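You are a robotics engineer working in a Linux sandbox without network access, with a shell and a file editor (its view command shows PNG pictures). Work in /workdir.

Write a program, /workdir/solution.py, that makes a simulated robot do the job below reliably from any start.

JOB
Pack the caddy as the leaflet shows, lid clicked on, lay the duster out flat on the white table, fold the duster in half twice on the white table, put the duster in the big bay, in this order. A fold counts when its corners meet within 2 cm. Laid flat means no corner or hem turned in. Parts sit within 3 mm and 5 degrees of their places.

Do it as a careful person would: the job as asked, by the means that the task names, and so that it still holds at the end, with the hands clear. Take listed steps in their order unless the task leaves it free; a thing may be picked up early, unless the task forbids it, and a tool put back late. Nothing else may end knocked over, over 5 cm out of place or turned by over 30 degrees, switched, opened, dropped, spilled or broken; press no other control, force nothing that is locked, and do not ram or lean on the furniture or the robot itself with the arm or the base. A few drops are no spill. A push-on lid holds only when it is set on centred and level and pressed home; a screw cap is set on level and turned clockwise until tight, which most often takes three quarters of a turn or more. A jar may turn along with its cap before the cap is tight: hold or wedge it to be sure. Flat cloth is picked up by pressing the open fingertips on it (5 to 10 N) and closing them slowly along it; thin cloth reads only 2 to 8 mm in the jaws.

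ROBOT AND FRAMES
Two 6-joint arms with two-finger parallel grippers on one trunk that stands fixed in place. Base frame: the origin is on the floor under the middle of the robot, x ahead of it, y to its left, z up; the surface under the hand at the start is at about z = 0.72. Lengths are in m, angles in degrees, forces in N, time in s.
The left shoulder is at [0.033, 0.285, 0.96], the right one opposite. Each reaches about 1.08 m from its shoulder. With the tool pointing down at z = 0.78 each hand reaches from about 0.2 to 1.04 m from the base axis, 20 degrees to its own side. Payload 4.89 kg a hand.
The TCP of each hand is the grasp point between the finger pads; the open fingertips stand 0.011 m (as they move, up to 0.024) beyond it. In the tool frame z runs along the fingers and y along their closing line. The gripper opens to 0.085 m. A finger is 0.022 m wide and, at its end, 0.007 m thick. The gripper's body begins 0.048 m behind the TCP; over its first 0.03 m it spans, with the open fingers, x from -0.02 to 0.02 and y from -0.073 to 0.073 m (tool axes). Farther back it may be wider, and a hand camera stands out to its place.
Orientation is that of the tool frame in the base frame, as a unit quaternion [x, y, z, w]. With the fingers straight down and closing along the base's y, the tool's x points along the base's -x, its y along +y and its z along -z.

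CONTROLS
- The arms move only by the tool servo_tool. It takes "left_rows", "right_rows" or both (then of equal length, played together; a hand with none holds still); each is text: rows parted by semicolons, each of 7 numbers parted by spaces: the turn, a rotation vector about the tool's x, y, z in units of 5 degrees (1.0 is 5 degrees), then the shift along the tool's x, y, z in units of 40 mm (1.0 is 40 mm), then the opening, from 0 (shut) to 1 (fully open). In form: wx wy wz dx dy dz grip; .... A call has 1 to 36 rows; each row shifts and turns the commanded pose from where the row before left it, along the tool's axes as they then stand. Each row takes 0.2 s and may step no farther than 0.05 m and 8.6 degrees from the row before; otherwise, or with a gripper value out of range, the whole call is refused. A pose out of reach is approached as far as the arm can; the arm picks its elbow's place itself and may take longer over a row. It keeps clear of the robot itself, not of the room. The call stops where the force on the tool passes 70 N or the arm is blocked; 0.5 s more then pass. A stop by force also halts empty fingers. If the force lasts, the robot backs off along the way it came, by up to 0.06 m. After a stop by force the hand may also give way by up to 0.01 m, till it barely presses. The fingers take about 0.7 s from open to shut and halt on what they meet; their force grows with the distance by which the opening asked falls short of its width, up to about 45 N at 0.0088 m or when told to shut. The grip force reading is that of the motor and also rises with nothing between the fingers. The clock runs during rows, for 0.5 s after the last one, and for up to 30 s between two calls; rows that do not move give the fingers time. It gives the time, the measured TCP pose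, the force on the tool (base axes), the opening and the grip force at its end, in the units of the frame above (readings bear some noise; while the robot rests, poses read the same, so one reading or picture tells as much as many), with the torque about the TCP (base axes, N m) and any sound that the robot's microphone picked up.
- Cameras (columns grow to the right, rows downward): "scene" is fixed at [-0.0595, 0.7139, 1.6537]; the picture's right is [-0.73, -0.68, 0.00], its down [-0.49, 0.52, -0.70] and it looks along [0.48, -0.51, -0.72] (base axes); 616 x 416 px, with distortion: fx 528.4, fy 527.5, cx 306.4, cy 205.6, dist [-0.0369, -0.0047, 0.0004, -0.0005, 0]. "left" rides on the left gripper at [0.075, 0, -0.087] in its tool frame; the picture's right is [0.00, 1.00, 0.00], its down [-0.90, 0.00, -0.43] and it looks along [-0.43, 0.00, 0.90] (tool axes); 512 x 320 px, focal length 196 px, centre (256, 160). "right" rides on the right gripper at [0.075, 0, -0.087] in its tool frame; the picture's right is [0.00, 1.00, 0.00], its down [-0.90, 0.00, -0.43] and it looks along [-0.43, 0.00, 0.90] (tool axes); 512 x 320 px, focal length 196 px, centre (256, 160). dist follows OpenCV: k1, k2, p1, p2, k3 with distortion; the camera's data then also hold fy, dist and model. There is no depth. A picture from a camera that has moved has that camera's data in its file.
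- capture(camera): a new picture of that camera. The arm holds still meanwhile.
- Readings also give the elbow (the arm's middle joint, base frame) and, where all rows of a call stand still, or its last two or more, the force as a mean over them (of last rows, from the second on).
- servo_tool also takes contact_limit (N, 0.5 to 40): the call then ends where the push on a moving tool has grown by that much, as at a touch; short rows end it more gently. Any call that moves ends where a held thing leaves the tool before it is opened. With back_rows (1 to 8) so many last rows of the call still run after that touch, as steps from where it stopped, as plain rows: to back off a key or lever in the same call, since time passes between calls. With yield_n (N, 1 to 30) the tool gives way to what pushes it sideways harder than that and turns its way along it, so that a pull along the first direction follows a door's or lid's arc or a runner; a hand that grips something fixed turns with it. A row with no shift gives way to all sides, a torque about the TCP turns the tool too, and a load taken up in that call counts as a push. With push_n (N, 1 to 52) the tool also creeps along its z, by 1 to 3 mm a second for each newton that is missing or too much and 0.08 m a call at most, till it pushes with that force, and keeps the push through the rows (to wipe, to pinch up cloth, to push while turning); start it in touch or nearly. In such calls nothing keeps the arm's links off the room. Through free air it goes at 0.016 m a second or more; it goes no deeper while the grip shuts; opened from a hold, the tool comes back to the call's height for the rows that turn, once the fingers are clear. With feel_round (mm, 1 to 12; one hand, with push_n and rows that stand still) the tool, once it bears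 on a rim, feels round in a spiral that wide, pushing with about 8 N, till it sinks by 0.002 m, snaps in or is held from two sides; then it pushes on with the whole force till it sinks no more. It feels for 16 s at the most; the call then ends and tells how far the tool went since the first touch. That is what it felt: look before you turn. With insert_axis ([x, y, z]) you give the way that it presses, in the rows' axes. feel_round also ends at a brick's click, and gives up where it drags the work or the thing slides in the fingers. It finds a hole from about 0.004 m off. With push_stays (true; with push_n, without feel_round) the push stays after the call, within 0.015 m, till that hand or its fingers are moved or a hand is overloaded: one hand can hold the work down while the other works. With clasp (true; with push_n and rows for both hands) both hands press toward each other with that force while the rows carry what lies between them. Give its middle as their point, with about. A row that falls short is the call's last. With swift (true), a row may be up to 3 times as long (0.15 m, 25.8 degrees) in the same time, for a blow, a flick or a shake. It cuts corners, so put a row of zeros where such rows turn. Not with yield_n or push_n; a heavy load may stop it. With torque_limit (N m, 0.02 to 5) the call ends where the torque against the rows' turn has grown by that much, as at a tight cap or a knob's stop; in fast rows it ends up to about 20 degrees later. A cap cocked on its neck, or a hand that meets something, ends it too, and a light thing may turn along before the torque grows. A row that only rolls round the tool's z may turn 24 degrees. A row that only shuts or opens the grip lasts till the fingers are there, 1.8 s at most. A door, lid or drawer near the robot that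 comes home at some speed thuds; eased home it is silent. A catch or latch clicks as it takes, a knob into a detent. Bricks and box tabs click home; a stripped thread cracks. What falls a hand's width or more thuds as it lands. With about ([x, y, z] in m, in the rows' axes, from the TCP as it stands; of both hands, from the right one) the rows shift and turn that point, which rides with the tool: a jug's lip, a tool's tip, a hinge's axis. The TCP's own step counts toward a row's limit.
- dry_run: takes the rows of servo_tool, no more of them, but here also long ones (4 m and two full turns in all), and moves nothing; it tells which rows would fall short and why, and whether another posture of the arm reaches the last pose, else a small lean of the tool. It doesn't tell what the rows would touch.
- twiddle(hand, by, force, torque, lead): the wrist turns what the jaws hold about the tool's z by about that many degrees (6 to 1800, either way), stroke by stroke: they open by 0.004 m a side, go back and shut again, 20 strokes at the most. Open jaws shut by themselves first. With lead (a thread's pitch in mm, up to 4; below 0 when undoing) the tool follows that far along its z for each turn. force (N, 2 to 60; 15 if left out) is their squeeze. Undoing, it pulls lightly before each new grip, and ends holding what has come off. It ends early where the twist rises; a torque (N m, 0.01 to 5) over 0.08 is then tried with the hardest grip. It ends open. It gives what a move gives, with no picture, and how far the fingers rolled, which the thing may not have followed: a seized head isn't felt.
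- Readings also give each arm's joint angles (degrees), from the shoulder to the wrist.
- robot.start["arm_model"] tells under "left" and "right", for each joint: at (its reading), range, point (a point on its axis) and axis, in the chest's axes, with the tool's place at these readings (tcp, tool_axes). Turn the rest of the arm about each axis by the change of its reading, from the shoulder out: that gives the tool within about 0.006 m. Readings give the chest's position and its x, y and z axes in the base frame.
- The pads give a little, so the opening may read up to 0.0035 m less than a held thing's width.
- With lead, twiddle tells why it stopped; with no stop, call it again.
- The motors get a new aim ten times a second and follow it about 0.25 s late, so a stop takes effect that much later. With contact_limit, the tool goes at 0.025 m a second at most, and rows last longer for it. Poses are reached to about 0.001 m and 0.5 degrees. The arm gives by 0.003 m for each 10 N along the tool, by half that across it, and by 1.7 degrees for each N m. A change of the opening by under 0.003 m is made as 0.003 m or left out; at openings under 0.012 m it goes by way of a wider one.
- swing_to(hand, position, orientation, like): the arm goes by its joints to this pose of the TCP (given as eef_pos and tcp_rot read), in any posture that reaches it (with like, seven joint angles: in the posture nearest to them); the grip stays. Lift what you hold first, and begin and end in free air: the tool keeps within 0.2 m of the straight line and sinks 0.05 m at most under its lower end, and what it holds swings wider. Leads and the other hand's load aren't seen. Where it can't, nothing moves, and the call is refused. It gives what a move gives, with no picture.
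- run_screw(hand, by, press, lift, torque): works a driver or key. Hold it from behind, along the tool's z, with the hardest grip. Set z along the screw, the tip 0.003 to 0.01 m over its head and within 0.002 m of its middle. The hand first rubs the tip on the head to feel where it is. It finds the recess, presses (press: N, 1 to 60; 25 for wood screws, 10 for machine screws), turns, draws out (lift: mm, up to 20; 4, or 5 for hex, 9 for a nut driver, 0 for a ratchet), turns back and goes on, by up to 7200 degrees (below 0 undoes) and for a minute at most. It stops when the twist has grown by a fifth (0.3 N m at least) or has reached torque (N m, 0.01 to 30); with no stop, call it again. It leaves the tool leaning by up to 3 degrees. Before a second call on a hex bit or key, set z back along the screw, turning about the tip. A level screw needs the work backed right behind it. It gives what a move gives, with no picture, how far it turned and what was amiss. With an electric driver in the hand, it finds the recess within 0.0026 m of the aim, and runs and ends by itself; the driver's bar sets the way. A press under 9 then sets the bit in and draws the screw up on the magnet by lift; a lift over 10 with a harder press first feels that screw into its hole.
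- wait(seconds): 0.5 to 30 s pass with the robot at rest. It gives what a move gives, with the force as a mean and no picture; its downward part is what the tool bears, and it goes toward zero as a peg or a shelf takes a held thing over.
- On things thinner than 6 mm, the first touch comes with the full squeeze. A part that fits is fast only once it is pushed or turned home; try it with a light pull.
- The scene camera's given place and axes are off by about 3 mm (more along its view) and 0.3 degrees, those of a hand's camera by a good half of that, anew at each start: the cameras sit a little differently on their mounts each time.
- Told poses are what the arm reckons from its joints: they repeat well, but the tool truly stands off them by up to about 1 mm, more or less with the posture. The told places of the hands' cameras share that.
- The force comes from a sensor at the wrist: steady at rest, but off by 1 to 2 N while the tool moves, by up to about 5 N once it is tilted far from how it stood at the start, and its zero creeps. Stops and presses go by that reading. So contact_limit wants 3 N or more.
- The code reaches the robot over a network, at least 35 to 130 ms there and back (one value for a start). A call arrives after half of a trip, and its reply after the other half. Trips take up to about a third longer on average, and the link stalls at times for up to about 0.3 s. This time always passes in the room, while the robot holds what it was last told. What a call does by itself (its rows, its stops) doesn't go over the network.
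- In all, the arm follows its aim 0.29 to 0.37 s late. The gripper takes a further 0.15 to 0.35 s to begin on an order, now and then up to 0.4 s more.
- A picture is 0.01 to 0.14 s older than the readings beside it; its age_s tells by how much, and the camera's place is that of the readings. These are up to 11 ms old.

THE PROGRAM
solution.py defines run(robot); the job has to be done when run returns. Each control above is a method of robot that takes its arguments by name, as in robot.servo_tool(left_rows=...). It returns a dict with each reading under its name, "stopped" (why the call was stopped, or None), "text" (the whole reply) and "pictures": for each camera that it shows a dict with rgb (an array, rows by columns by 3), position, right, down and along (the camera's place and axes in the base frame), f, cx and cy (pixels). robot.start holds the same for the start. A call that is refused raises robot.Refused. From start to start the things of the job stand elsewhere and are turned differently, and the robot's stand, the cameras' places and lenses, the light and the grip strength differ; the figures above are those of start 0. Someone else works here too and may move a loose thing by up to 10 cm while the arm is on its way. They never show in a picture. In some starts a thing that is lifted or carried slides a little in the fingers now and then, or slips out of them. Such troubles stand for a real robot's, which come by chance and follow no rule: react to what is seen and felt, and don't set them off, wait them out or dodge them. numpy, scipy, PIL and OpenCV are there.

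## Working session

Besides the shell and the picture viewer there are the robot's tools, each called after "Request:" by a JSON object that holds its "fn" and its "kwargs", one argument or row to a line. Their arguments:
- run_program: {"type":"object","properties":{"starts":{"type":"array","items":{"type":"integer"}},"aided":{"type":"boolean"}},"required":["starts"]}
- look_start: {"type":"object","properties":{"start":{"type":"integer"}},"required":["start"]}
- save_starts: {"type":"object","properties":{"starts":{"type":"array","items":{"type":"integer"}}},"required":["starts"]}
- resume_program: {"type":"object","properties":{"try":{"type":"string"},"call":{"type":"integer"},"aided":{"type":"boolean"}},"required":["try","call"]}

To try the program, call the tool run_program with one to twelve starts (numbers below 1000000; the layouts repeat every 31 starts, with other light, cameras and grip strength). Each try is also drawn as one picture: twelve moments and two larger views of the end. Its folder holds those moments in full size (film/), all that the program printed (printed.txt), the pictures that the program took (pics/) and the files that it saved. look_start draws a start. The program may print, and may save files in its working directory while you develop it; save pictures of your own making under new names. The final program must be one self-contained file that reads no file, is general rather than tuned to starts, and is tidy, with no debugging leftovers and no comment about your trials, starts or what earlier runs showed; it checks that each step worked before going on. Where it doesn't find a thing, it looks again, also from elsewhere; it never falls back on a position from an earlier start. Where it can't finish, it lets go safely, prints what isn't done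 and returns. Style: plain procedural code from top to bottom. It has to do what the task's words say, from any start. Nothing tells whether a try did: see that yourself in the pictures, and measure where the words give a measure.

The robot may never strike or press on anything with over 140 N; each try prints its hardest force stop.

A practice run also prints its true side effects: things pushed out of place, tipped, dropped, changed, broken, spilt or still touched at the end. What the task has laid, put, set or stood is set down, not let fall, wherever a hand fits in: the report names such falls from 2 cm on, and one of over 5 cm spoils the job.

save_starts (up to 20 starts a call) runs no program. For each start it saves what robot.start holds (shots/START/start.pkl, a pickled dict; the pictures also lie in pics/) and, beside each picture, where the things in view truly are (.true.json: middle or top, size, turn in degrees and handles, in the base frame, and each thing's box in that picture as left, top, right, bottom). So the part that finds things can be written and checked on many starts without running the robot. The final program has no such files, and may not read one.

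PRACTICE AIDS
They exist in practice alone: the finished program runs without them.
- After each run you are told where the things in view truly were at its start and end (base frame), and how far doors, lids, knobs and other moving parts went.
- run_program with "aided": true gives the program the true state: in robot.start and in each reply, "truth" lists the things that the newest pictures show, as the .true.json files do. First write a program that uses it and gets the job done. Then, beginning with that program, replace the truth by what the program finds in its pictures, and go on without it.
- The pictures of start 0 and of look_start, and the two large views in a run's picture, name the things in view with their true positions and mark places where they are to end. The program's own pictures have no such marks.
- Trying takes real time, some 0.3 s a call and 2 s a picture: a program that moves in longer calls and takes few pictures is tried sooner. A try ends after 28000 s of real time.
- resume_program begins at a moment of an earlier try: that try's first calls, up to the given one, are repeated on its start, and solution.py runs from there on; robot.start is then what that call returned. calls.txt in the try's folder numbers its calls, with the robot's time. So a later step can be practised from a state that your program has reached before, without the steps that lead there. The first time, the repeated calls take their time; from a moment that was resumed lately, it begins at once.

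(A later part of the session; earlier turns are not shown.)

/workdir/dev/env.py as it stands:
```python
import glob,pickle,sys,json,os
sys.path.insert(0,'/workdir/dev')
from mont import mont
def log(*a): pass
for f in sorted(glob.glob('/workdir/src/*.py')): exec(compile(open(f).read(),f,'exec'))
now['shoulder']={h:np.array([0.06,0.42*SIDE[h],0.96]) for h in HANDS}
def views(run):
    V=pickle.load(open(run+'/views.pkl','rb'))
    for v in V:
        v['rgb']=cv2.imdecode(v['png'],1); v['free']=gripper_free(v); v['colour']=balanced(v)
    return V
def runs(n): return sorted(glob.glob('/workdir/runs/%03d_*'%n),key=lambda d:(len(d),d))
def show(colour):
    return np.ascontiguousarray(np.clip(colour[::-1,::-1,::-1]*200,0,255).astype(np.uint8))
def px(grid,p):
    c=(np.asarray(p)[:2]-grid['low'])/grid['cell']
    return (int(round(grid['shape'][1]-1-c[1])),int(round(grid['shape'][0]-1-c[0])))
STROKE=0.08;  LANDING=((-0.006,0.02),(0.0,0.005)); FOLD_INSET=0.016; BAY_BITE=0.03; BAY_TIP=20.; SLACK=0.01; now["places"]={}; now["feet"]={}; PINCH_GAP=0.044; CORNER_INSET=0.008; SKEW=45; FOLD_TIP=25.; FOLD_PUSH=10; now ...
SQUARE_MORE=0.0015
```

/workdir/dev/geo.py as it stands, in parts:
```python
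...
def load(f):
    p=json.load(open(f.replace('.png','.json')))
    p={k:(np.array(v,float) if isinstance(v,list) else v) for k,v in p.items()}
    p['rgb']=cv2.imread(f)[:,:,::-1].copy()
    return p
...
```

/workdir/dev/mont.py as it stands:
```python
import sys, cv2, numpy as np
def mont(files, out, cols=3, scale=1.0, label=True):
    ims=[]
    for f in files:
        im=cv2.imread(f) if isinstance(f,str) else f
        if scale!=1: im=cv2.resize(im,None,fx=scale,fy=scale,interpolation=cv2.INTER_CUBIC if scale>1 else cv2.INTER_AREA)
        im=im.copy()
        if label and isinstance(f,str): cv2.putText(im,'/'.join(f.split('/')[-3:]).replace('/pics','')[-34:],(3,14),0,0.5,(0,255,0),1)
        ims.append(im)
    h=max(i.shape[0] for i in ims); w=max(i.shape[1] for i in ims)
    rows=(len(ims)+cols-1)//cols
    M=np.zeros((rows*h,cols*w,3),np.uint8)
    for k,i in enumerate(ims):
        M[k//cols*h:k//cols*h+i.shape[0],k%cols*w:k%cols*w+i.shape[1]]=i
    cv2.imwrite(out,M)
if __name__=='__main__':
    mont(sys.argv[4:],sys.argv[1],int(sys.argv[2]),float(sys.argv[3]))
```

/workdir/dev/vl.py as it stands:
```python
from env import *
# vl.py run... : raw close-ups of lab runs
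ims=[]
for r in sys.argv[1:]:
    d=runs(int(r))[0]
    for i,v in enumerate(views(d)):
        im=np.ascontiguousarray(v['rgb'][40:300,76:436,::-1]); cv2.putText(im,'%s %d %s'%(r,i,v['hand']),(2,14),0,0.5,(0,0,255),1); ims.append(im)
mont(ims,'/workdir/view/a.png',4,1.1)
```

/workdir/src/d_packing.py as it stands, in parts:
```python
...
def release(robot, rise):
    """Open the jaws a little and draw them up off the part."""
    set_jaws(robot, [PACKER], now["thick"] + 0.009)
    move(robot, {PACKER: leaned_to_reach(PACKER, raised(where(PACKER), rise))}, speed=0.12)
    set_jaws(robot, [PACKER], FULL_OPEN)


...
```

Request:
{"fn": "resume_program", "kwargs": {
  "try": "runs/018_start155",
  "call": 287,
  "aided": true
}}

```text
start 155: the program ran to its end; ended at 645 s after 18 calls; force stops 0; side effects: none; picture: runs/035_start155/film.png
truly, at the start (base frame, m): little wax tin middle [0.292, 0.03, 0.736], turned 120.0 degrees; cork block middle [0.388, 0.03, 0.735], turned -6.0 degrees; dark filler stick middle [0.547, 0.043, 0.755], turned -90.0 degrees; wax brush middle [0.497, 0.043, 0.767], turned -90.0 degrees; red wax lid middle [0.557, -0.063, 0.725], turned 7.0 degrees; duster middle [0.465, -0.226, 0.744], its own corners [[0.505, -0.272, 0.721], [0.454, -0.365, 0.721], [0.537, -0.259, 0.735], [0.399, -0.083, 0.721]], 21% lying open; white table top [0.517, -0.06, 0.72], turned -90.0 degrees; big bay top [0.444, 0.21, 0.725], turned -90.0 degrees; caddy leaflet middle [0.718, 0.28, 0.853], turned -92.0 degrees; brush holder middle [0.522, 0.043, 0.73], turned -90.0 degrees; polishing caddy middle [0.408, 0.21, 0.734], turned -90.0 degrees
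truly, at the end (base frame, m): little wax tin middle [0.297, 0.28, 0.742], turned 98.0 degrees; cork block middle [0.296, 0.217, 0.741], turned -90.0 degrees; dark filler stick middle [0.296, 0.167, 0.756], turned 179.0 degrees; wax brush middle [0.296, 0.126, 0.768], turned -116.0 degrees; red wax lid middle [0.297, 0.28, 0.758], turned -14.0 degrees; duster middle [0.418, -0.139, 0.725], its own corners [[0.417, -0.041, 0.721], [0.413, -0.025, 0.736], [0.418, -0.026, 0.73], [0.416, -0.041, 0.721]], 28% lying open; white table top [0.517, -0.06, 0.72], turned -90.0 degrees; big bay top [0.446, 0.209, 0.725], turned -90.0 degrees; brush holder middle [0.522, 0.043, 0.73], turned -90.0 degrees; polishing caddy middle [0.41, 0.209, 0.734], turned -90.0 degrees; caddy leaflet middle [0.718, 0.28, 0.853], turned -92.0 degrees
far=1, tip=40, open=0.02, off=((0.016,0.012),(0.025,0.06))
start along [0, -328, -334, 0] across [1, -1, 1, -1] z [1, 2, 1, 1] w 84.8 85.3
pinched along [-6, -288, -288, -6] across [-8, -1, 0, -9] z [1, 13, 7, 1] w 4.5 2.0
landed along [-6, -43, -47, -5] across [-8, -3, -1, -9] z [1, 21, 16, 1] w 4.5 2.0
opened along [-6, -44, -49, -5] across [-8, -9, -3, -9] z [2, 31, 25, 1] w 20.5 20.0
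off0 along [-6, -30, -34, -5] across [-8, -9, -4, -9] z [2, 42, 36, 1] w 20.5 20.0
off1 along [-5, 9, 5, -4] across [-7, 2, 4, -8] z [1, 16, 10, 1] w 20.5 20.0
fold2 [1, 8, 18, 18, 22, 22] 0.28 0.751
```

```bash
cd /workdir/dev; python3 vl.py 34 35
```

```text
(no output)
```

View /workdir/view/a.png

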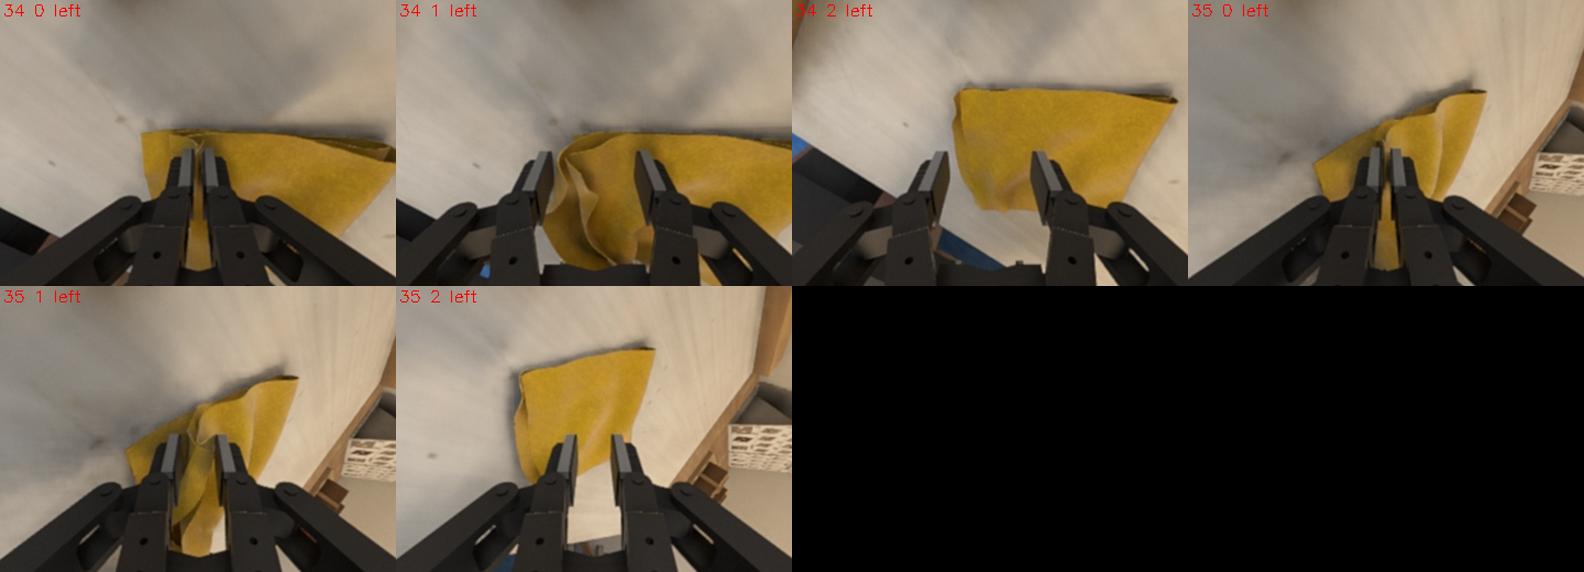

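```bash
cd /workdir
cat > dev/queue.txt <<'E'
far=1, tip=-8, pin=1, open=0.06, top=0.06, low=0.008
far=1, tip=0, pin=1, open=0.06, top=0.075, low=0.006, bite=0.036
E
cd dev; cat > t.py <<'E'
from env import *
rows=[]
for s in range(31):
    T={}
    for f in glob.glob('/workdir/shots/%d/pics/*.true.json'%s):
        d=json.load(open(f))
        for t in (d if isinstance(d,list) else d.get('things',d.get('truth',[]))): T[t['name']]=t
    g=lambda n:(T[n].get('top') or T[n].get('centre') or T[n].get('middle'))[:2] if n in T else [0,0]
    t=np.array(g('white table')); rows.append((t[0],t[1],*(np.array(g('brush holder'))-t),*(np.array(g('duster'))-t),s))
for r in sorted(rows): print('%.3f %.3f holder %.2f %.2f duster %.2f %.2f  #%d'%r)
E
python3 t.py
```

```text
0.517 -0.060 holder 0.01 0.10 duster -0.05 -0.17  #0
0.617 -0.060 holder 0.03 0.10 duster -0.16 -0.17  #13
0.667 -0.010 holder 0.00 0.12 duster -0.12 -0.23  #2
0.667 -0.010 holder 0.02 0.03 duster -0.06 -0.20  #29
0.667 -0.010 holder 0.03 0.10 duster -0.06 -0.22  #26
0.667 -0.010 holder 0.03 0.11 duster -0.15 -0.20  #9
0.667 -0.010 holder 0.04 0.12 duster -0.07 -0.18  #11
0.667 -0.010 holder 0.05 0.10 duster -0.10 -0.19  #10
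0.667 -0.010 holder 0.06 0.11 duster -0.10 -0.22  #1
0.667 0.090 holder 0.06 0.07 duster -0.06 -0.16  #25
0.717 -0.060 holder -0.04 0.12 duster -0.15 -0.15  #14
0.717 -0.060 holder -0.02 0.12 duster -0.07 -0.20  #27
0.717 -0.010 holder 0.01 0.12 duster -0.12 -0.20  #15
0.767 -0.010 holder -0.01 0.11 duster -0.04 -0.16  #18
0.767 -0.010 holder -0.01 0.08 duster -0.11 -0.19  #5
0.767 0.090 holder -0.03 0.10 duster -0.12 -0.20  #8
0.767 0.090 holder 0.01 0.05 duster -0.02 -0.16  #22
0.767 0.140 holder -0.77 -0.14 duster -0.02 -0.15  #12
0.767 0.140 holder -0.08 0.06 duster -0.12 -0.19  #28
0.817 -0.060 holder 0.00 0.04 duster -0.11 -0.22  #24
0.817 -0.010 holder -0.82 0.01 duster -0.10 -0.20  #16
0.817 -0.010 holder -0.82 0.01 duster -0.03 -0.14  #30
0.817 0.040 holder -0.82 -0.04 duster -0.08 -0.23  #23
0.817 0.040 holder -0.07 0.12 duster -0.09 -0.21  #17
0.817 0.040 holder -0.05 0.09 duster -0.06 -0.20  #21
0.817 0.040 holder 0.04 0.08 duster -0.07 -0.18  #6
0.817 0.090 holder -0.05 0.10 duster -0.15 -0.13  #20
0.817 0.090 holder 0.04 0.09 duster -0.15 -0.17  #4
0.817 0.140 holder 0.05 0.04 duster -0.14 -0.19  #3
0.867 0.040 holder -0.87 -0.04 duster -0.11 -0.19  #7
0.867 0.040 holder 0.01 0.10 duster -0.02 -0.16  #19
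```

Request:
{"fn": "resume_program", "kwargs": {
  "try": "runs/018_start155",
  "call": 287,
  "aided": true
}}

```text
start 155: the program ran to its end; ended at 645 s after 17 calls; force stops 0; side effects: none; picture: runs/036_start155/film.png
truly, at the start (base frame, m): little wax tin middle [0.292, 0.03, 0.736], turned 120.0 degrees; cork block middle [0.388, 0.03, 0.735], turned -6.0 degrees; dark filler stick middle [0.547, 0.043, 0.755], turned -90.0 degrees; wax brush middle [0.497, 0.043, 0.767], turned -90.0 degrees; red wax lid middle [0.557, -0.063, 0.725], turned 7.0 degrees; duster middle [0.465, -0.226, 0.744], its own corners [[0.505, -0.272, 0.721], [0.454, -0.365, 0.721], [0.537, -0.259, 0.735], [0.399, -0.083, 0.721]], 21% lying open; white table top [0.517, -0.06, 0.72], turned -90.0 degrees; big bay top [0.444, 0.21, 0.725], turned -90.0 degrees; caddy leaflet middle [0.718, 0.28, 0.853], turned -92.0 degrees; brush holder middle [0.522, 0.043, 0.73], turned -90.0 degrees; polishing caddy middle [0.408, 0.21, 0.734], turned -90.0 degrees
truly, at the end (base frame, m): little wax tin middle [0.297, 0.28, 0.742], turned 98.0 degrees; cork block middle [0.296, 0.217, 0.741], turned -90.0 degrees; dark filler stick middle [0.296, 0.167, 0.756], turned 179.0 degrees; wax brush middle [0.296, 0.126, 0.768], turned -116.0 degrees; red wax lid middle [0.297, 0.28, 0.758], turned -14.0 degrees; duster middle [0.42, -0.141, 0.727], its own corners [[0.42, -0.039, 0.722], [0.432, -0.044, 0.74], [0.444, -0.051, 0.74], [0.42, -0.04, 0.721]], 25% lying open; white table top [0.517, -0.06, 0.72], turned -90.0 degrees; big bay top [0.446, 0.209, 0.725], turned -90.0 degrees; brush holder middle [0.522, 0.043, 0.73], turned -90.0 degrees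; polishing caddy middle [0.41, 0.209, 0.734], turned -90.0 degrees; caddy leaflet middle [0.718, 0.28, 0.853], turned -92.0 degrees
far=1, tip=-8, pin=1, open=0.06, top=0.06, low=0.008
start along [0, -328, -334, 0] across [1, -1, 1, -1] z [1, 2, 1, 1] w 84.8 85.3
pinched along [-6, -288, -289, -5] across [-4, -1, -1, -4] z [1, 13, 7, 1] w 4.5 2.0
landed along [-6, -47, -47, -6] across [-8, -2, 0, -7] z [1, 13, 9, 1] w 4.5 2.0
opened along [-6, -18, -30, -6] across [-4, 2, 5, -4] z [2, 20, 19, 1] w 60.0 60.5
off0 along [-6, -18, -31, -6] across [-4, 1, 5, -4] z [2, 20, 20, 1] w 60.0 60.5
fold2 [1, 14, 22, 23, 32, 33] 0.25 0.767
```

Request:
{"fn": "resume_program", "kwargs": {
  "try": "runs/018_start155",
  "call": 287,
  "aided": true
}}

```text
start 155: the program ran to its end; ended at 645 s after 17 calls; force stops 0; side effects: none; picture: runs/037_start155/film.png
truly, at the start (base frame, m): little wax tin middle [0.292, 0.03, 0.736], turned 120.0 degrees; cork block middle [0.388, 0.03, 0.735], turned -6.0 degrees; dark filler stick middle [0.547, 0.043, 0.755], turned -90.0 degrees; wax brush middle [0.497, 0.043, 0.767], turned -90.0 degrees; red wax lid middle [0.557, -0.063, 0.725], turned 7.0 degrees; duster middle [0.465, -0.226, 0.744], its own corners [[0.505, -0.272, 0.721], [0.454, -0.365, 0.721], [0.537, -0.259, 0.735], [0.399, -0.083, 0.721]], 21% lying open; white table top [0.517, -0.06, 0.72], turned -90.0 degrees; big bay top [0.444, 0.21, 0.725], turned -90.0 degrees; caddy leaflet middle [0.718, 0.28, 0.853], turned -92.0 degrees; brush holder middle [0.522, 0.043, 0.73], turned -90.0 degrees; polishing caddy middle [0.408, 0.21, 0.734], turned -90.0 degrees
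truly, at the end (base frame, m): little wax tin middle [0.297, 0.28, 0.742], turned 98.0 degrees; cork block middle [0.296, 0.217, 0.741], turned -90.0 degrees; dark filler stick middle [0.296, 0.167, 0.756], turned 179.0 degrees; wax brush middle [0.296, 0.126, 0.768], turned -116.0 degrees; red wax lid middle [0.297, 0.28, 0.758], turned -14.0 degrees; duster middle [0.424, -0.143, 0.723], its own corners [[0.417, -0.036, 0.721], [0.427, -0.054, 0.741], [0.436, -0.051, 0.744], [0.418, -0.036, 0.721]], 27% lying open; white table top [0.517, -0.06, 0.72], turned -90.0 degrees; big bay top [0.446, 0.209, 0.725], turned -90.0 degrees; brush holder middle [0.522, 0.043, 0.73], turned -90.0 degrees; polishing caddy middle [0.41, 0.209, 0.734], turned -90.0 degrees; caddy leaflet middle [0.718, 0.28, 0.853], turned -92.0 degrees
far=1, tip=0, pin=1, open=0.06, top=0.075, low=0.006, bite=0.036
start along [0, -328, -334, 0] across [1, -1, 1, -1] z [1, 2, 1, 1] w 84.8 85.3
pinched along [-6, -297, -297, -5] across [-1, -12, -2, -1] z [1, 13, 7, 1] w 3.5 1.5
landed along [-4, -37, -37, -4] across [-3, -13, -2, -2] z [2, 10, 7, 1] w 3.2 1.5
opened along [-1, -20, -26, -2] across [-4, -9, 0, -3] z [1, 21, 23, 1] w 60.5 60.5
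off0 along [-1, -21, -25, -2] across [-4, -9, -1, -3] z [1, 21, 24, 1] w 60.5 60.5
fold2 [1, 10, 28, 29, 33, 33] 0.27 0.744
```

```bash
cd /workdir/dev; python3 vl.py 36 37
```

```text
(no output)
```

View /workdir/view/a.png

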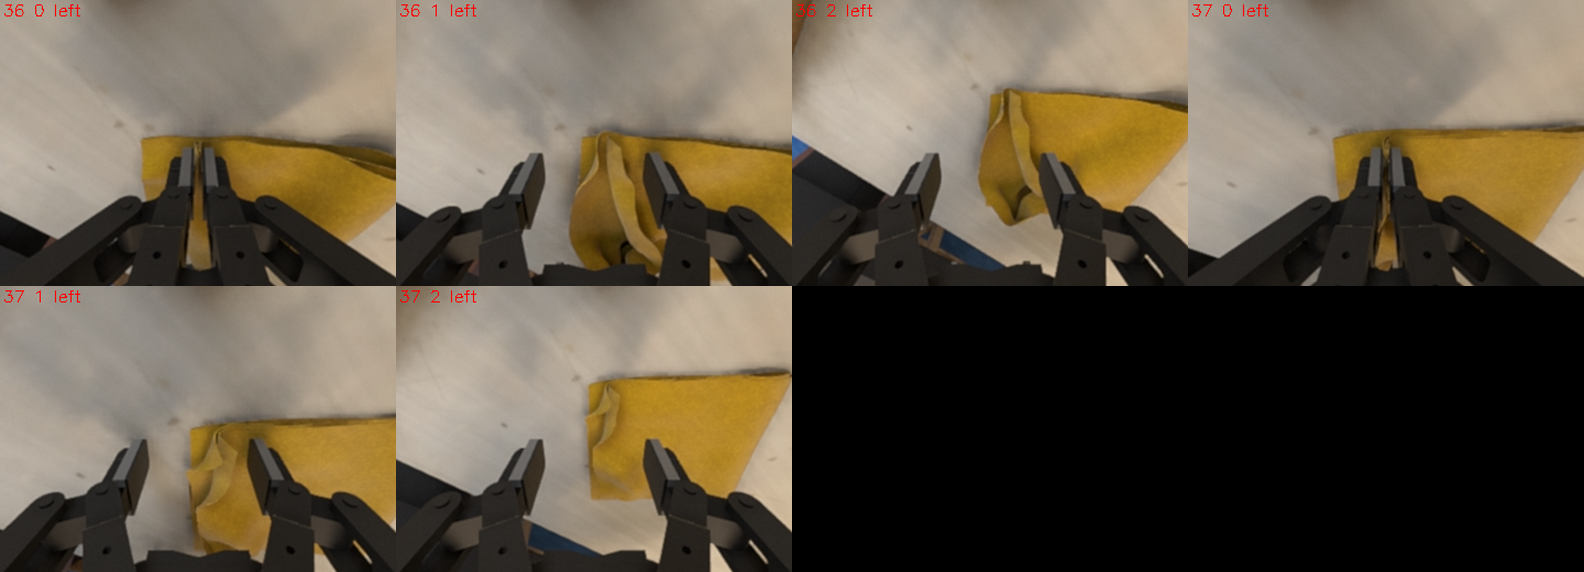

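```bash
cd /workdir
cp src/f_duster.py dev/f_old.py; cat src/d_packing.py
```

```text
# ---------------------------------------------------------------- finding the way among the things

PACKER = "left"


def gripper_balls(p, gap):
    """The hand as balls: their middles in the base frame and their radii."""
    half, tip = gap / 2, tip_length(gap)
    balls = [(x, side * (half + 0.004), z, 0.004) for x in (-0.007, 0.0, 0.007) for side in (-1, 1) for z in (tip - 0.004, tip - 0.018)]
    balls += [(0.0, side * y, z, radius) for side in (-1, 1) for y, z, radius in
              ((half + 0.011, tip - 0.036, 0.013), (half / 2 + 0.034, -0.04, 0.016), (0.053, -0.066, 0.02), (0.018, -0.066, 0.02))]
    balls += [(0.0, 0.0, -0.11, 0.042)] + [(0.08, y, -0.1, 0.02) for y in (-0.02, 0.02)]
    balls = np.array(balls)
    return p[:3] + balls[:, :3] @ axes(p).T, balls[:, 3]


def clearance(middles, radii, beside):
    """The least gap between the balls and the known things, other than those named."""
    things = []
    for name, place in now["places"].items():
        if name == "caddy":
            things += [(place, CADDY_SIZE, PLATE_Z, False),
                       (np.append(in_base(place, BAY_MIDDLE), place[2]), (0.23, CADDY_SIZE[1]), WALL_Z, False)]
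        elif name == "holder":
            things.append((place, HOLDER_SIZE, HOLDER_Z, False))
        elif name not in beside:
            part = PARTS[name]
            things.append((place, part["size"], now["feet"][name] + part["height"], part["round"]))
    least = 1.0
    for place, size, top, rounded in things:
        local = spun(middles[:, :2] - place[:2], -place[2])
        aside = np.linalg.norm(local, axis=1) - size[0] / 2 if rounded else np.linalg.norm(np.maximum(np.abs(local) - np.array(size) / 2, 0), axis=1)
        least = min(least, (np.hypot(np.maximum(aside, 0), np.maximum(middles[:, 2] - top, 0)) - radii).min())
    if now.get("heap") is not None:
        aside = np.linalg.norm(middles[:, None, :2] - now["heap"], axis=2).min(1)
        least = min(least, (np.hypot(aside, np.maximum(middles[:, 2] - 0.745, 0)) - radii).min() + 0.006)
    return least


def way_round(a, b):
    """The level stations from pose a to pose b that keep the hand away from the leaflet behind the caddy."""
    caddy = now["places"]["caddy"]
    local = [spun(p[:2] - caddy[:2], -caddy[2]) for p in (a, b)]
    if max(local[0][0], local[1][0]) < 0.1 or max(local[0][1], local[1][1]) < -0.2:
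        return [a, b]
    corner = in_base(caddy, [0.05, min(local[0][1], local[1][1])])
    return [a, np.concatenate([corner, (a[2:] + b[2:]) / 2]), b]


def travel(robot, p, **options):
    """Bring the empty packing hand to a pose, over the top of everything on the table."""
    here = where(PACKER)
    z = max(0.86, here[2], p[2])
    stations = way_round(at_height(here, z), at_height(p, z)) if length(here[:2] - p[:2]) > 0.03 else []
    go(robot, {PACKER: [leaned_to_reach(PACKER, station) for station in stations] + [p]}, rest=1, **options)


def look_over(robot, spot, height=0.45):
    p = viewpoint(PACKER, np.array(spot, float), height)
    here = where(PACKER)
    go(robot, {PACKER: [leaned_to_reach(PACKER, at_height(here, max(here[2], min(p[2], 1.05)))), p],
               "right": [at_height(where("right"), max(1.0, where("right")[2])), rest_pose("right")]}, rest=1, opening=FULL_OPEN)
    return snap(robot, PACKER)


# ---------------------------------------------------------------- looking for things

def find_caddy(robot):
    """Find the caddy from high above, and give the views that were taken."""
    views = []
    for spot in ((0.44, 0.12), (0.68, 0.08), (0.6, 0.35), (0.6, -0.15)):
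        views.append(look_over(robot, spot))
        place = find_thing(views, "caddy", (0.25, -0.3), (1.0, 0.7), (4, 2)) if len(views) > 1 else None
        if place is not None:
            now["places"]["caddy"] = place
            return views
    raise Trouble("the caddy is not to be seen")


def find_parts(robot, names, views=()):
    """Find loose things from high above, looking from more places while any is missing."""
    caddy, views, missing = now["places"]["caddy"], list(views), list(names)
    if len(views) < 2 or caddy[0] > 0.6:
        views.append(look_over(robot, caddy[:2] + [0.12, -0.24]))
    for spot in ((-0.08, -0.24), (0.2, -0.3), (0.0, -0.45), (0.0, 0.0), None):
        for name in list(missing):
            place = find_thing(views, name, caddy[:2] + [-0.2, -0.6], caddy[:2] + [0.38, -0.11], (3, 2))
            if place is not None:
                missing.remove(name)
                note_place(views, name, place)
        if not missing:
            outline = duster_outline(views, caddy[:2] + [0.0, -0.46])
            now["heap"] = None if outline is None else outline[::10]
            return
        if spot:
            views = views[-1:] + [look_over(robot, caddy[:2] + spot, 0.4)]
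    raise Trouble("the %s is not to be seen" % missing[0])


def note_place(views, name, place):
    if name == "holder":
        fill_holder(views, place)
    else:
        now["places"][name], now["feet"][name] = place, TABLE_Z


def caddy_views(views, held=()):
    hiding = [standing_solid(name, 0.003) for name in now["packed"]] + list(held)
    return [covered(view, hiding) for view in views]


def learn_camera(robot):
    """See the pockets from three sides, which tells how the hand's camera really sits on its mount."""
    for _ in range(3):
        caddy = now["places"]["caddy"]
        views = []
        for yaw in (-80, 0, 100):
            travel(robot, leaned_to_reach(PACKER, pose(in_base(caddy, [-0.1, -0.01]), 0.82, yaw)))
            views.append(snap(robot, PACKER))
        fit = fit_outlines(caddy_views(views), caddy, outline_model("caddy"), (10, 5, 2, 2), ["mount"])
        log("MOUNT", fit["mount"], fit["match"], fit["place"])  # dev
        if fit["match"] > 0.8:
            now["places"]["caddy"], now["mount"][PACKER] = fit["place"], now["mount"][PACKER] + fit["mount"]
            return
        find_caddy(robot)
    raise Trouble("the caddy's pockets do not show clearly")


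# ---------------------------------------------------------------- taking a part

def hold_of(p, xy, foot):
    """A hand's pose as it would be if the part that it grips stood at the origin and the hand headed along x."""
    return pose(spun(p[:2] - xy, -p[3]), p[2] - foot, 0.0, spun(p[4:], -p[3]))


def holding_at(hold, place, z):
    """The hand's pose that puts the foot of the held part at a place."""
    return pose(in_base(place, hold[:2]), z + hold[2], place[2], spun(hold[4:], place[2]))


def held_foot(hold, p):
    return np.append(p[:2] - spun(hold[:2], p[3]), p[3]), p[2] - hold[2]


def seated_pose(name, hold):
    """The hand's pose that seats a part. The stick goes in with the jaws across the row of pockets."""
    return holding_at(hold, seat_of(name) + [0, 0, -90 if name == "stick" else 0], PARTS[name]["rest"])


def plan_grasp(name):
    """The pose and opening for taking a part, clear of its neighbours and with the least lean, and what it will read.

    A cork that is only in reach by its ends is taken so, to be brought nearer."""
    part, place, foot = PARTS[name], now["places"][name], now["feet"][name]
    options = []
    for yaw in np.arange(-110, 151, 10) if part["round"] else wrap(place[2], 90) + np.arange(-90, 181, 90):
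        by_ends = name == "cork" and abs(wrap(yaw - place[2], 180)) > 45
        thick = part["size"][0 if by_ends else 1]
        for p in level_poses(PACKER, place[:2], foot + part["grip"], yaw, thick, most=40):
            if by_ends or reachable(PACKER, seated_pose(name, hold_of(p, place[:2], foot))):
                for spare in (0.024, 0.012):
                    room = min(clearance(*gripper_balls(raised(p, up), thick + spare), [name]) for up in (0.0, 0.015))
                    cost = abs(yaw - 20) / 200 + length(p[4:]) / 25 + max(0.0, 0.008 - room) / 0.003 + (0.024 - spare) * 40
                    options.append((cost + 2 * by_ends, p, thick + spare, thick))
                break
    if not options:
        raise Trouble("the %s is out of reach" % name)
    return min(options, key=lambda option: option[0])[1:]


def hover_over(name, p):
    return leaned_to_reach(PACKER, at_height(p, max(p[2] + 0.03, now["feet"][name] + PARTS[name]["height"] + 0.042)))


def look_closely(robot, name):
    """Hover over a part till it is seen right under the hand. Gives the plan to take it, or None."""
    slim = name in ("brush", "stick")
    for _ in range(4):
        p = plan_grasp(name)[0]
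        over, views = hover_over(name, p), []
        for yaw in (math.copysign(65, 40 - p[3]), 0)[not slim:]:
            travel(robot, leaned_to_reach(PACKER, over + [0, 0, 0, yaw, 0, 0]), opening=FULL_OPEN)
            views.append(snap(robot, PACKER))
        sought = "holder" if name in now["in holder"] else name
        if sought in TOPS:
            known = now["places"][sought]
            fit = fit_outlines(views[-1:], known, outline_model(sought), (9, 4, 2))
            place = fit["place"] if fit["match"] > 0.85 else find_thing(views[-1:], sought, known[:2] - 0.14, known[:2] + 0.14, (7, 3, 2))
            if place is None:
                find_parts(robot, [sought])
                continue
            note_place(views, sought, place)
        if slim:
            fit = fit_outlines(views, now["places"][name], outline_model(name, now["feet"][name]), (5, 2, 2))
            log("SLIM", name, fit["place"] - now["places"][name], fit["match"])  # dev
            if fit["match"] < 0.55:
                continue
            now["places"][name] = fit["place"] if sought == name else np.append(fit["place"][:2], now["places"][name][2])
        grasp = plan_grasp(name)
        if length(grasp[0][:2] - over[:2]) < 0.012:
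            if ("colours", name) not in now:
                learn_colours(views, name)
            return grasp
    return None


def holds():
    return abs(width(PACKER) - now["thick"]) < 0.004


def grip_at(robot, p, over, gap, thick, doubt=0.004):
    """Go from a pose over a part down onto it and shut the jaws. Tells whether they hold it; if not, they come back."""
    now["thick"] = thick
    go(robot, {PACKER: over}, opening=gap, rest=1)
    if not move(robot, {PACKER: p}, contact_limit=5, rest=1) or miss(PACKER, p) < 0.005:
        set_jaws(robot, [PACKER], max(0.0, thick - 0.012), 3)
        move(robot, {PACKER: where(PACKER)}, opening=0.0)
        now["felt"] = width(PACKER)
        if abs(width(PACKER) - thick) < doubt:
            now["thick"] = width(PACKER) if doubt > 0.004 else thick
            return True
    set_jaws(robot, [PACKER], gap)
    move(robot, {PACKER: np.atleast_2d(over)[::-1]})
    return False


def take(robot, name):
    """Grip a part that stands on the table or in the holder. Gives the hold, or None."""
    for _ in range(3):
        grasp = look_closely(robot, name)
        if grasp is None:
            break
        p, gap, thick = grasp
        top = now["feet"][name] + PARTS[name]["height"]
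        if grip_at(robot, p, [hover_over(name, p), at_height(p, max(p[2], top + 0.03))], gap, thick):
            grip, place = where(PACKER), now["places"][name]
            across = toward(grip[3] + 90)
            return hold_of(grip, place[:2] + across * ((grip[:2] - place[:2]) @ across + now["jaws off"]), now["feet"][name])
    return None


# ---------------------------------------------------------------- putting a part in

def carry(robot, name, load, goal):
    """Carry a load, given as points in the tool's axes, to a pose, as low as the things on the way allow.

    Tells whether it is still held."""
    here = where(PACKER)
    stations = way_round(here, at_height(goal, here[2]))
    route = np.vstack([np.linspace(a, b, 20) for a, b in zip(stations, stations[1:])])
    for p in route:
        while p[2] < 0.9:
            points = p[:3] + load @ axes(p).T
            if min(clearance(*gripper_balls(p, now["thick"]), [name]), clearance(points, 0.0, [name]), points[:, 2].min() - TABLE_Z) > 0.01:
                break
            p[2] += 0.003
    route[:, 2] = np.maximum.accumulate(ndimage.maximum_filter1d(route[:, 2], 5))
    stopped = move(robot, {PACKER: route[0]}, speed=0.08) or move(robot, {PACKER: [*route, goal]}, speed=0.15, rest=1)
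    if stopped and holds():
        move(robot, {PACKER: [at_height(where(PACKER), route[-1, 2]), route[-1], goal]}, speed=0.1, rest=1)
    if holds() and miss(PACKER, goal) > 0.008:
        raise Trouble("the %s could not be carried to its place" % name)
    return holds()


def load_of(name, hold):
    return (part_solid(name, 0.0)[::5 if PARTS[name]["round"] else 1] - hold[:3]) @ axes(hold)


def note_caddy(place):
    now["places"]["caddy"] = place
    now["places"].update({name: seat_of(name) for name in now["packed"]})


def refit_caddy(view, hiding):
    """Correct the caddy's place from a close view. Tells whether it showed there."""
    fit = refit(caddy_views([view], hiding), now["places"]["caddy"], outline_model("caddy"))
    log("CADDY", fit["place"] - now["places"]["caddy"], fit["match"])  # dev
    shows = fit["match"] > (0.5 if length(fit["place"][:2] - now["places"]["caddy"][:2]) < 0.003 else 0.75)
    if shows:
        note_caddy(fit["place"])
    return shows


def aim(robot, name, hold):
    """Hold the part over its seat and see the two together. Gives the hold as it is seen, or None if the part is no longer held.

    A part that has slid far in the jaws is set down."""
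    for _ in range(4):
        over = raised(seated_pose(name, hold), 0.024 if name == "lid" else 0.036)
        if not carry(robot, name, load_of(name, hold), over):
            return None
        view = snap(robot, PACKER)
        place, foot = held_foot(hold, view["pose"])
        if name in ("tin", "lid"):
            fit = refit([view], place, outline_model(name, foot), ["rise"])
            off = spun(fit["place"][:2] - place[:2], -place[2])
            log("HELD", name, off, fit["rise"], fit["match"])  # dev
            if fit["match"] > 0.7:
                hold = hold - [*off, fit["rise"], 0, 0, 0]
                if length(off) > 0.005 or fit["rise"] < -0.007:
                    set_down(robot, name, load_of(name, hold), turned_about(hold, (0, 40)))
                    return None
                now["jaws off"] = np.clip(now["jaws off"] + off[1], -0.002, 0.002)
        if refit_caddy(view, [in_base(place, part_solid(name, foot, 0.004))]):
            return hold
        if move(robot, {PACKER: leaned_to_reach(PACKER, raised(over, 0.1))}, rest=1):
            return None
        spot = now["places"]["caddy"][:2]
        place, foot = held_foot(hold, where(PACKER))
        view = covered(snap(robot, PACKER), [in_base(place, part_solid(name, foot, 0.004))])
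        place = find_thing([view], "caddy", spot - 0.14, spot + 0.14, (8, 4, 2))
        if place is not None:
            note_caddy(place)
    raise Trouble("the caddy does not show clearly")


def lower_in(robot, name, seated):
    """Lower the held part into its seat, feeling round if it meets the rim. Tells whether it got past the rim."""
    rim = 0.006 if name == "lid" else PLATE_Z - FLOOR_Z
    move(robot, {PACKER: [at_height(seated, where(PACKER)[2] - 0.006), raised(seated, -0.003)]}, contact_limit=5)
    for radius, enough in ((2, 0.003), (4, rim - 0.0035)):
        log("DEPTH", name, where(PACKER)[:3] - seated[:3])  # dev
        if where(PACKER)[2] - seated[2] > enough and holds():
            down = (axes(where(PACKER)).T @ [0.0, 0.0, -1.0]).tolist()
            play(robot, {PACKER: [(where(PACKER), 0.0)] * 2}, push_n=12, feel_round=radius, insert_axis=down)
    return where(PACKER)[2] - seated[2] < rim - 0.002 and holds()


def release(robot, rise):
    """Open the jaws a little and draw them up off the part."""
    set_jaws(robot, [PACKER], now["thick"] + 0.009)
    move(robot, {PACKER: leaned_to_reach(PACKER, raised(where(PACKER), rise))}, speed=0.12)
    set_jaws(robot, [PACKER], FULL_OPEN)


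def set_down(robot, name, load, grips):
    """Stand the load on a clear spot of the table, the hand turned as one of these poses. Gives the spot, or None."""
    options = []
    for grip in grips:
        points = load @ axes(grip).T
        for spot in in_base(now["places"]["caddy"], grid_places(make_grid((-0.12, -0.33), (0.17, -0.16), 0.025)).reshape(-1, 2)):
            p = np.concatenate([spot - points.mean(0)[:2], [TABLE_Z - points[:, 2].min()], grip[3:]])
            if reachable(PACKER, p) and reachable(PACKER, raised(p, 0.03)):
                room = min(0.06, clearance(with_height([spot], TABLE_Z), 0.0, [name]) - 0.02, 3 * clearance(*gripper_balls(p, now["thick"] + 0.01), [name]))
                options.append((0.05 * abs(length(spot - now["shoulder"][PACKER][:2]) - 0.6) + abs(grip[3]) / 20000 - room, p, spot))
    if not options:
        raise Trouble("there is no room to set the %s down" % name)
    _, p, spot = min(options, key=lambda option: option[0])
    if not carry(robot, name, load, raised(p, 0.018)):
        return None
    move(robot, {PACKER: raised(p, -0.012)}, contact_limit=4)
    release(robot, PARTS[name]["height"] + 0.02)
    return spot


def turned_about(p, yaws):
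    return [pose(p, p[2], yaw, spun(p[4:], yaw - p[3])) for yaw in yaws]


# ---------------------------------------------------------------- when a part has got away

def look_for(robot, name):
    """Find how a part lies that is not where it should be, beginning under the hand."""
    spot = tips(PACKER)[:2]
    caddy = now["places"]["caddy"]
    for reach, z, yaws in ((0.1, 0.86, (-60, 25, 110)), (0.3, 1.08, (-60, 25, 110)), (0.1, 0.86, (-90, 0, 90)), (0.4, 1.08, (-90, 0, 90))):
        stand = spot if z < 1 else in_base(caddy, [-0.05, -0.14])
        views = []
        for yaw in yaws:
            travel(robot, leaned_to_reach(PACKER, pose(np.minimum(stand, [caddy[0] + 0.05, 9]) if stand[1] > caddy[1] - 0.18 else stand, z, yaw)), opening=FULL_OPEN)
            views.append(snap(robot, PACKER))
        lie = find_lie(views, name, stand, reach)
        if lie is not None and z < 1 and length(lie[:2] - spot) < 0.07:
            refit_caddy(views[1], [lying(np.vstack(pieces_of(name)) * 1.2, lie)])
            return lie
        spot = spot if lie is None else lie[:2]
    raise Trouble("the %s got away and is not to be seen" % name)


def own_axes(name, lie):
    """A part's axes as it lies, turned over if it is the same either way up, and its tilt.

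    The cork is nearly square in section: it counts as being on its side only if the jaws last found it so."""
    frame = turn(lie[3:])
    if name == "cork" and (abs(frame[2, 1]) > abs(frame[2, 2])) != (0.026 < now["felt"] < 0.0315):
        frame = frame @ turn([90, 0, 0])
    if name in ("cork", "stick") and frame[2, 2] < 0:
        frame = frame * [1, -1, -1]
    return frame, math.degrees(math.acos(np.clip(frame[2, 2], -1, 1)))


def bring_to_table(robot, name, lie):
    """Grip a part however it lies and set it on the table, tipped upright if the hand has room to lean."""
    frame, tilt = own_axes(name, lie)
    corners = lying(np.vstack(pieces_of(name)), lie)
    tipping = 0.0 if tilt < 35 else min(tilt, 112.0 if name == "lid" else 90.0)
    if tipping and tilt < 150:
        headings = heading(frame[:, 2]) + np.array([0, 180])
    else:
        headings = np.arange(0, 360, 20) if PARTS[name]["round"] else heading(frame[:, 0]) + np.arange(0, 360, 90)
    options = []
    for yaw in wrap(headings - 20) + 20:
        way = toward(yaw) * (-1 if tilt >= 150 or toward(yaw) @ frame[:2, 2] > 0 else 1)
        thick = np.ptp(corners[:, :2] @ toward(yaw + 90))
        for lean, tipped in ((0.55 * tipping, tipping), (0.0, 0.0), (15.0, 0.0), (-15.0, 0.0), (30.0, 0.0), (-30.0, 0.0)):
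            spot = lie[:2] + way * min(0.008, PARTS[name]["height"] / 2 - 0.008) * tipped / 90
            for depth in (0.012, 0.002):
                p = tips_pose(spot, max(corners[:, 2].min() + 0.002, lie[2] - depth), yaw, way * lean, thick)
                gap = min(FULL_OPEN, thick + 0.018)
                balls = gripper_balls(p, gap)
                if reachable(PACKER, p) and (balls[0][:, 2] - balls[1])[-2:].min() > TABLE_Z + 0.025:
                    cost = max(0.0, 0.004 - clearance(*balls, [name])) / 0.001 + 2 * (tipped < tipping) + abs(lean) / 200 + abs(yaw) / 400 - 30 * depth
                    options.append((cost, p, gap, thick, p - [0, 0, 0, 0, *(way * tipped)]))
    if not options:
        raise Trouble("the %s lies out of reach" % name)
    _, p, gap, thick, tipped = min(options, key=lambda option: option[0])
    log("BRING", name, tilt, _, p, thick, tipped[4:])  # dev
    travel(robot, leaned_to_reach(PACKER, raised(p, 0.09)), opening=gap)
    if grip_at(robot, p, raised(p, corners[:, 2].max() - lie[2] + 0.025), gap, thick, 0.009):
        p = where(PACKER)
        if not move(robot, {PACKER: raised(p, 0.004 + 0.035 * (miss(PACKER, tipped) > 0.02))}, speed=0.08):
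            set_down(robot, name, (corners - p[:3]) @ axes(p), turned_about(tipped, (-45, 0, 45, 90, 135)))


def recover(robot, name):
    """Find a part that got away and stand it on the table again. Tells whether it turned out to sit in its seat."""
    part = PARTS[name]
    now["in holder"].discard(name)
    for _ in range(6):
        set_jaws(robot, [PACKER], min(FULL_OPEN, width(PACKER) + 0.01))
        move(robot, {PACKER: leaned_to_reach(PACKER, at_height(where(PACKER), max(0.86, where(PACKER)[2])))}, speed=0.12)
        lie = look_for(robot, name)
        frame, tilt = own_axes(name, lie)
        foot = lie[2] - part["height"] / 2
        now["places"][name], now["feet"][name] = np.append(lie[:2], wrap(heading(frame[:, 0]), 180)), TABLE_Z
        if tilt < 12 and length(lie[:2] - seat_of(name)[:2]) < 0.004 and foot < part["rest"] + 0.004:
            return True
        if tilt < 25 and foot < TABLE_Z + 0.008 and clearance(with_height([lie], TABLE_Z), 0.0, list(PARTS)) > part["size"][1] / 2:
            return False
        bring_to_table(robot, name, lie)
    raise Trouble("the %s could not be stood up again" % name)


# ---------------------------------------------------------------- packing

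def sits_right(robot, name):
    """Look at a part that was just let go in its seat: the cork by its colour, the others by their outlines."""
    view, rest = snap(robot, PACKER), PARTS[name]["rest"]
    refit_caddy(view, [in_base(seat_of(name), part_solid(name, rest, 0.004))])
    if name == "cork":
        views = with_likeness([view], name)
        scores = [lie_score(views, pieces_of(name), upright_lie(name, seat_of(name) + [*aside, 0.0], rest))[0]
                  for aside in [(0.0, 0.0)] + [toward(way) * 0.009 for way in range(0, 360, 45)]]
        log("SITS", name, np.array(scores).round())  # dev
        return scores[0] > 0 and np.argmax(scores) == 0
    fit = fit_outlines([view], seat_of(name), outline_model(name, rest), (5, 2))
    log("SITS", name, fit["place"] - seat_of(name), fit["match"])  # dev
    return fit["match"] > 0.4 and length(fit["place"][:2] - seat_of(name)[:2]) < 0.0035


def press_lid(robot):
    """Press the lid home with the shut fingertips. Tells whether it clicked."""
    top = PARTS["lid"]["rest"] + PARTS["lid"]["height"]
    p = level_pose(PACKER, seat_of("lid")[:2], top + 0.003, 0.0, 0.0)
    go(robot, {PACKER: raised(p, 0.015)}, opening=0.0, rest=2)
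    for push in (28, 40):
        go(robot, {PACKER: p}, speed=0.08)
        play(robot, {PACKER: [(p, 0.0)] * 10}, push_n=push)
        move(robot, {PACKER: raised(p, 0.015)}, speed=0.08)
        if now["clicks"]:
            return True
    return False


def put_in(robot, name):
    """One try to take a part and seat it. Tells whether it now sits in its seat."""
    hold = take(robot, name)
    if hold is None:
        if ("colours", name) not in now or name in now["in holder"]:
            raise Trouble("the %s could not be gripped" % name)
        return recover(robot, name)
    now["in holder"].discard(name)
    now["clicks"] = 0
    by_ends = now["thick"] > PARTS[name]["size"][1]
    for _ in range(0 if by_ends else 2):
        hold = aim(robot, name, hold)
        if hold is None:
            return recover(robot, name)
        if lower_in(robot, name, seated_pose(name, hold)):
            release(robot, PARTS[name]["height"] - PARTS[name]["grip"] + 0.025)
            return sits_right(robot, name) or recover(robot, name)
        if not holds():
            return recover(robot, name)
    set_down(robot, name, load_of(name, hold), turned_about(hold, (-50, 130) if by_ends else (0, 40)))
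    return recover(robot, name)


def pack(robot, name):
    for _ in range(6):
        if put_in(robot, name):
            now["places"][name], now["feet"][name] = seat_of(name), PARTS[name]["rest"]
            if name != "lid" or press_lid(robot):
                now["packed"].append(name)
                return
            bring_to_table(robot, name, look_for(robot, name))
            recover(robot, name)
    raise Trouble("the %s would not go into its place" % name)


def pack_caddy(robot):
    views = find_caddy(robot)
    find_parts(robot, ("holder", "cork", "tin", "lid"), views)
    learn_camera(robot)
    for name in PARTS:
        pack(robot, name)
```

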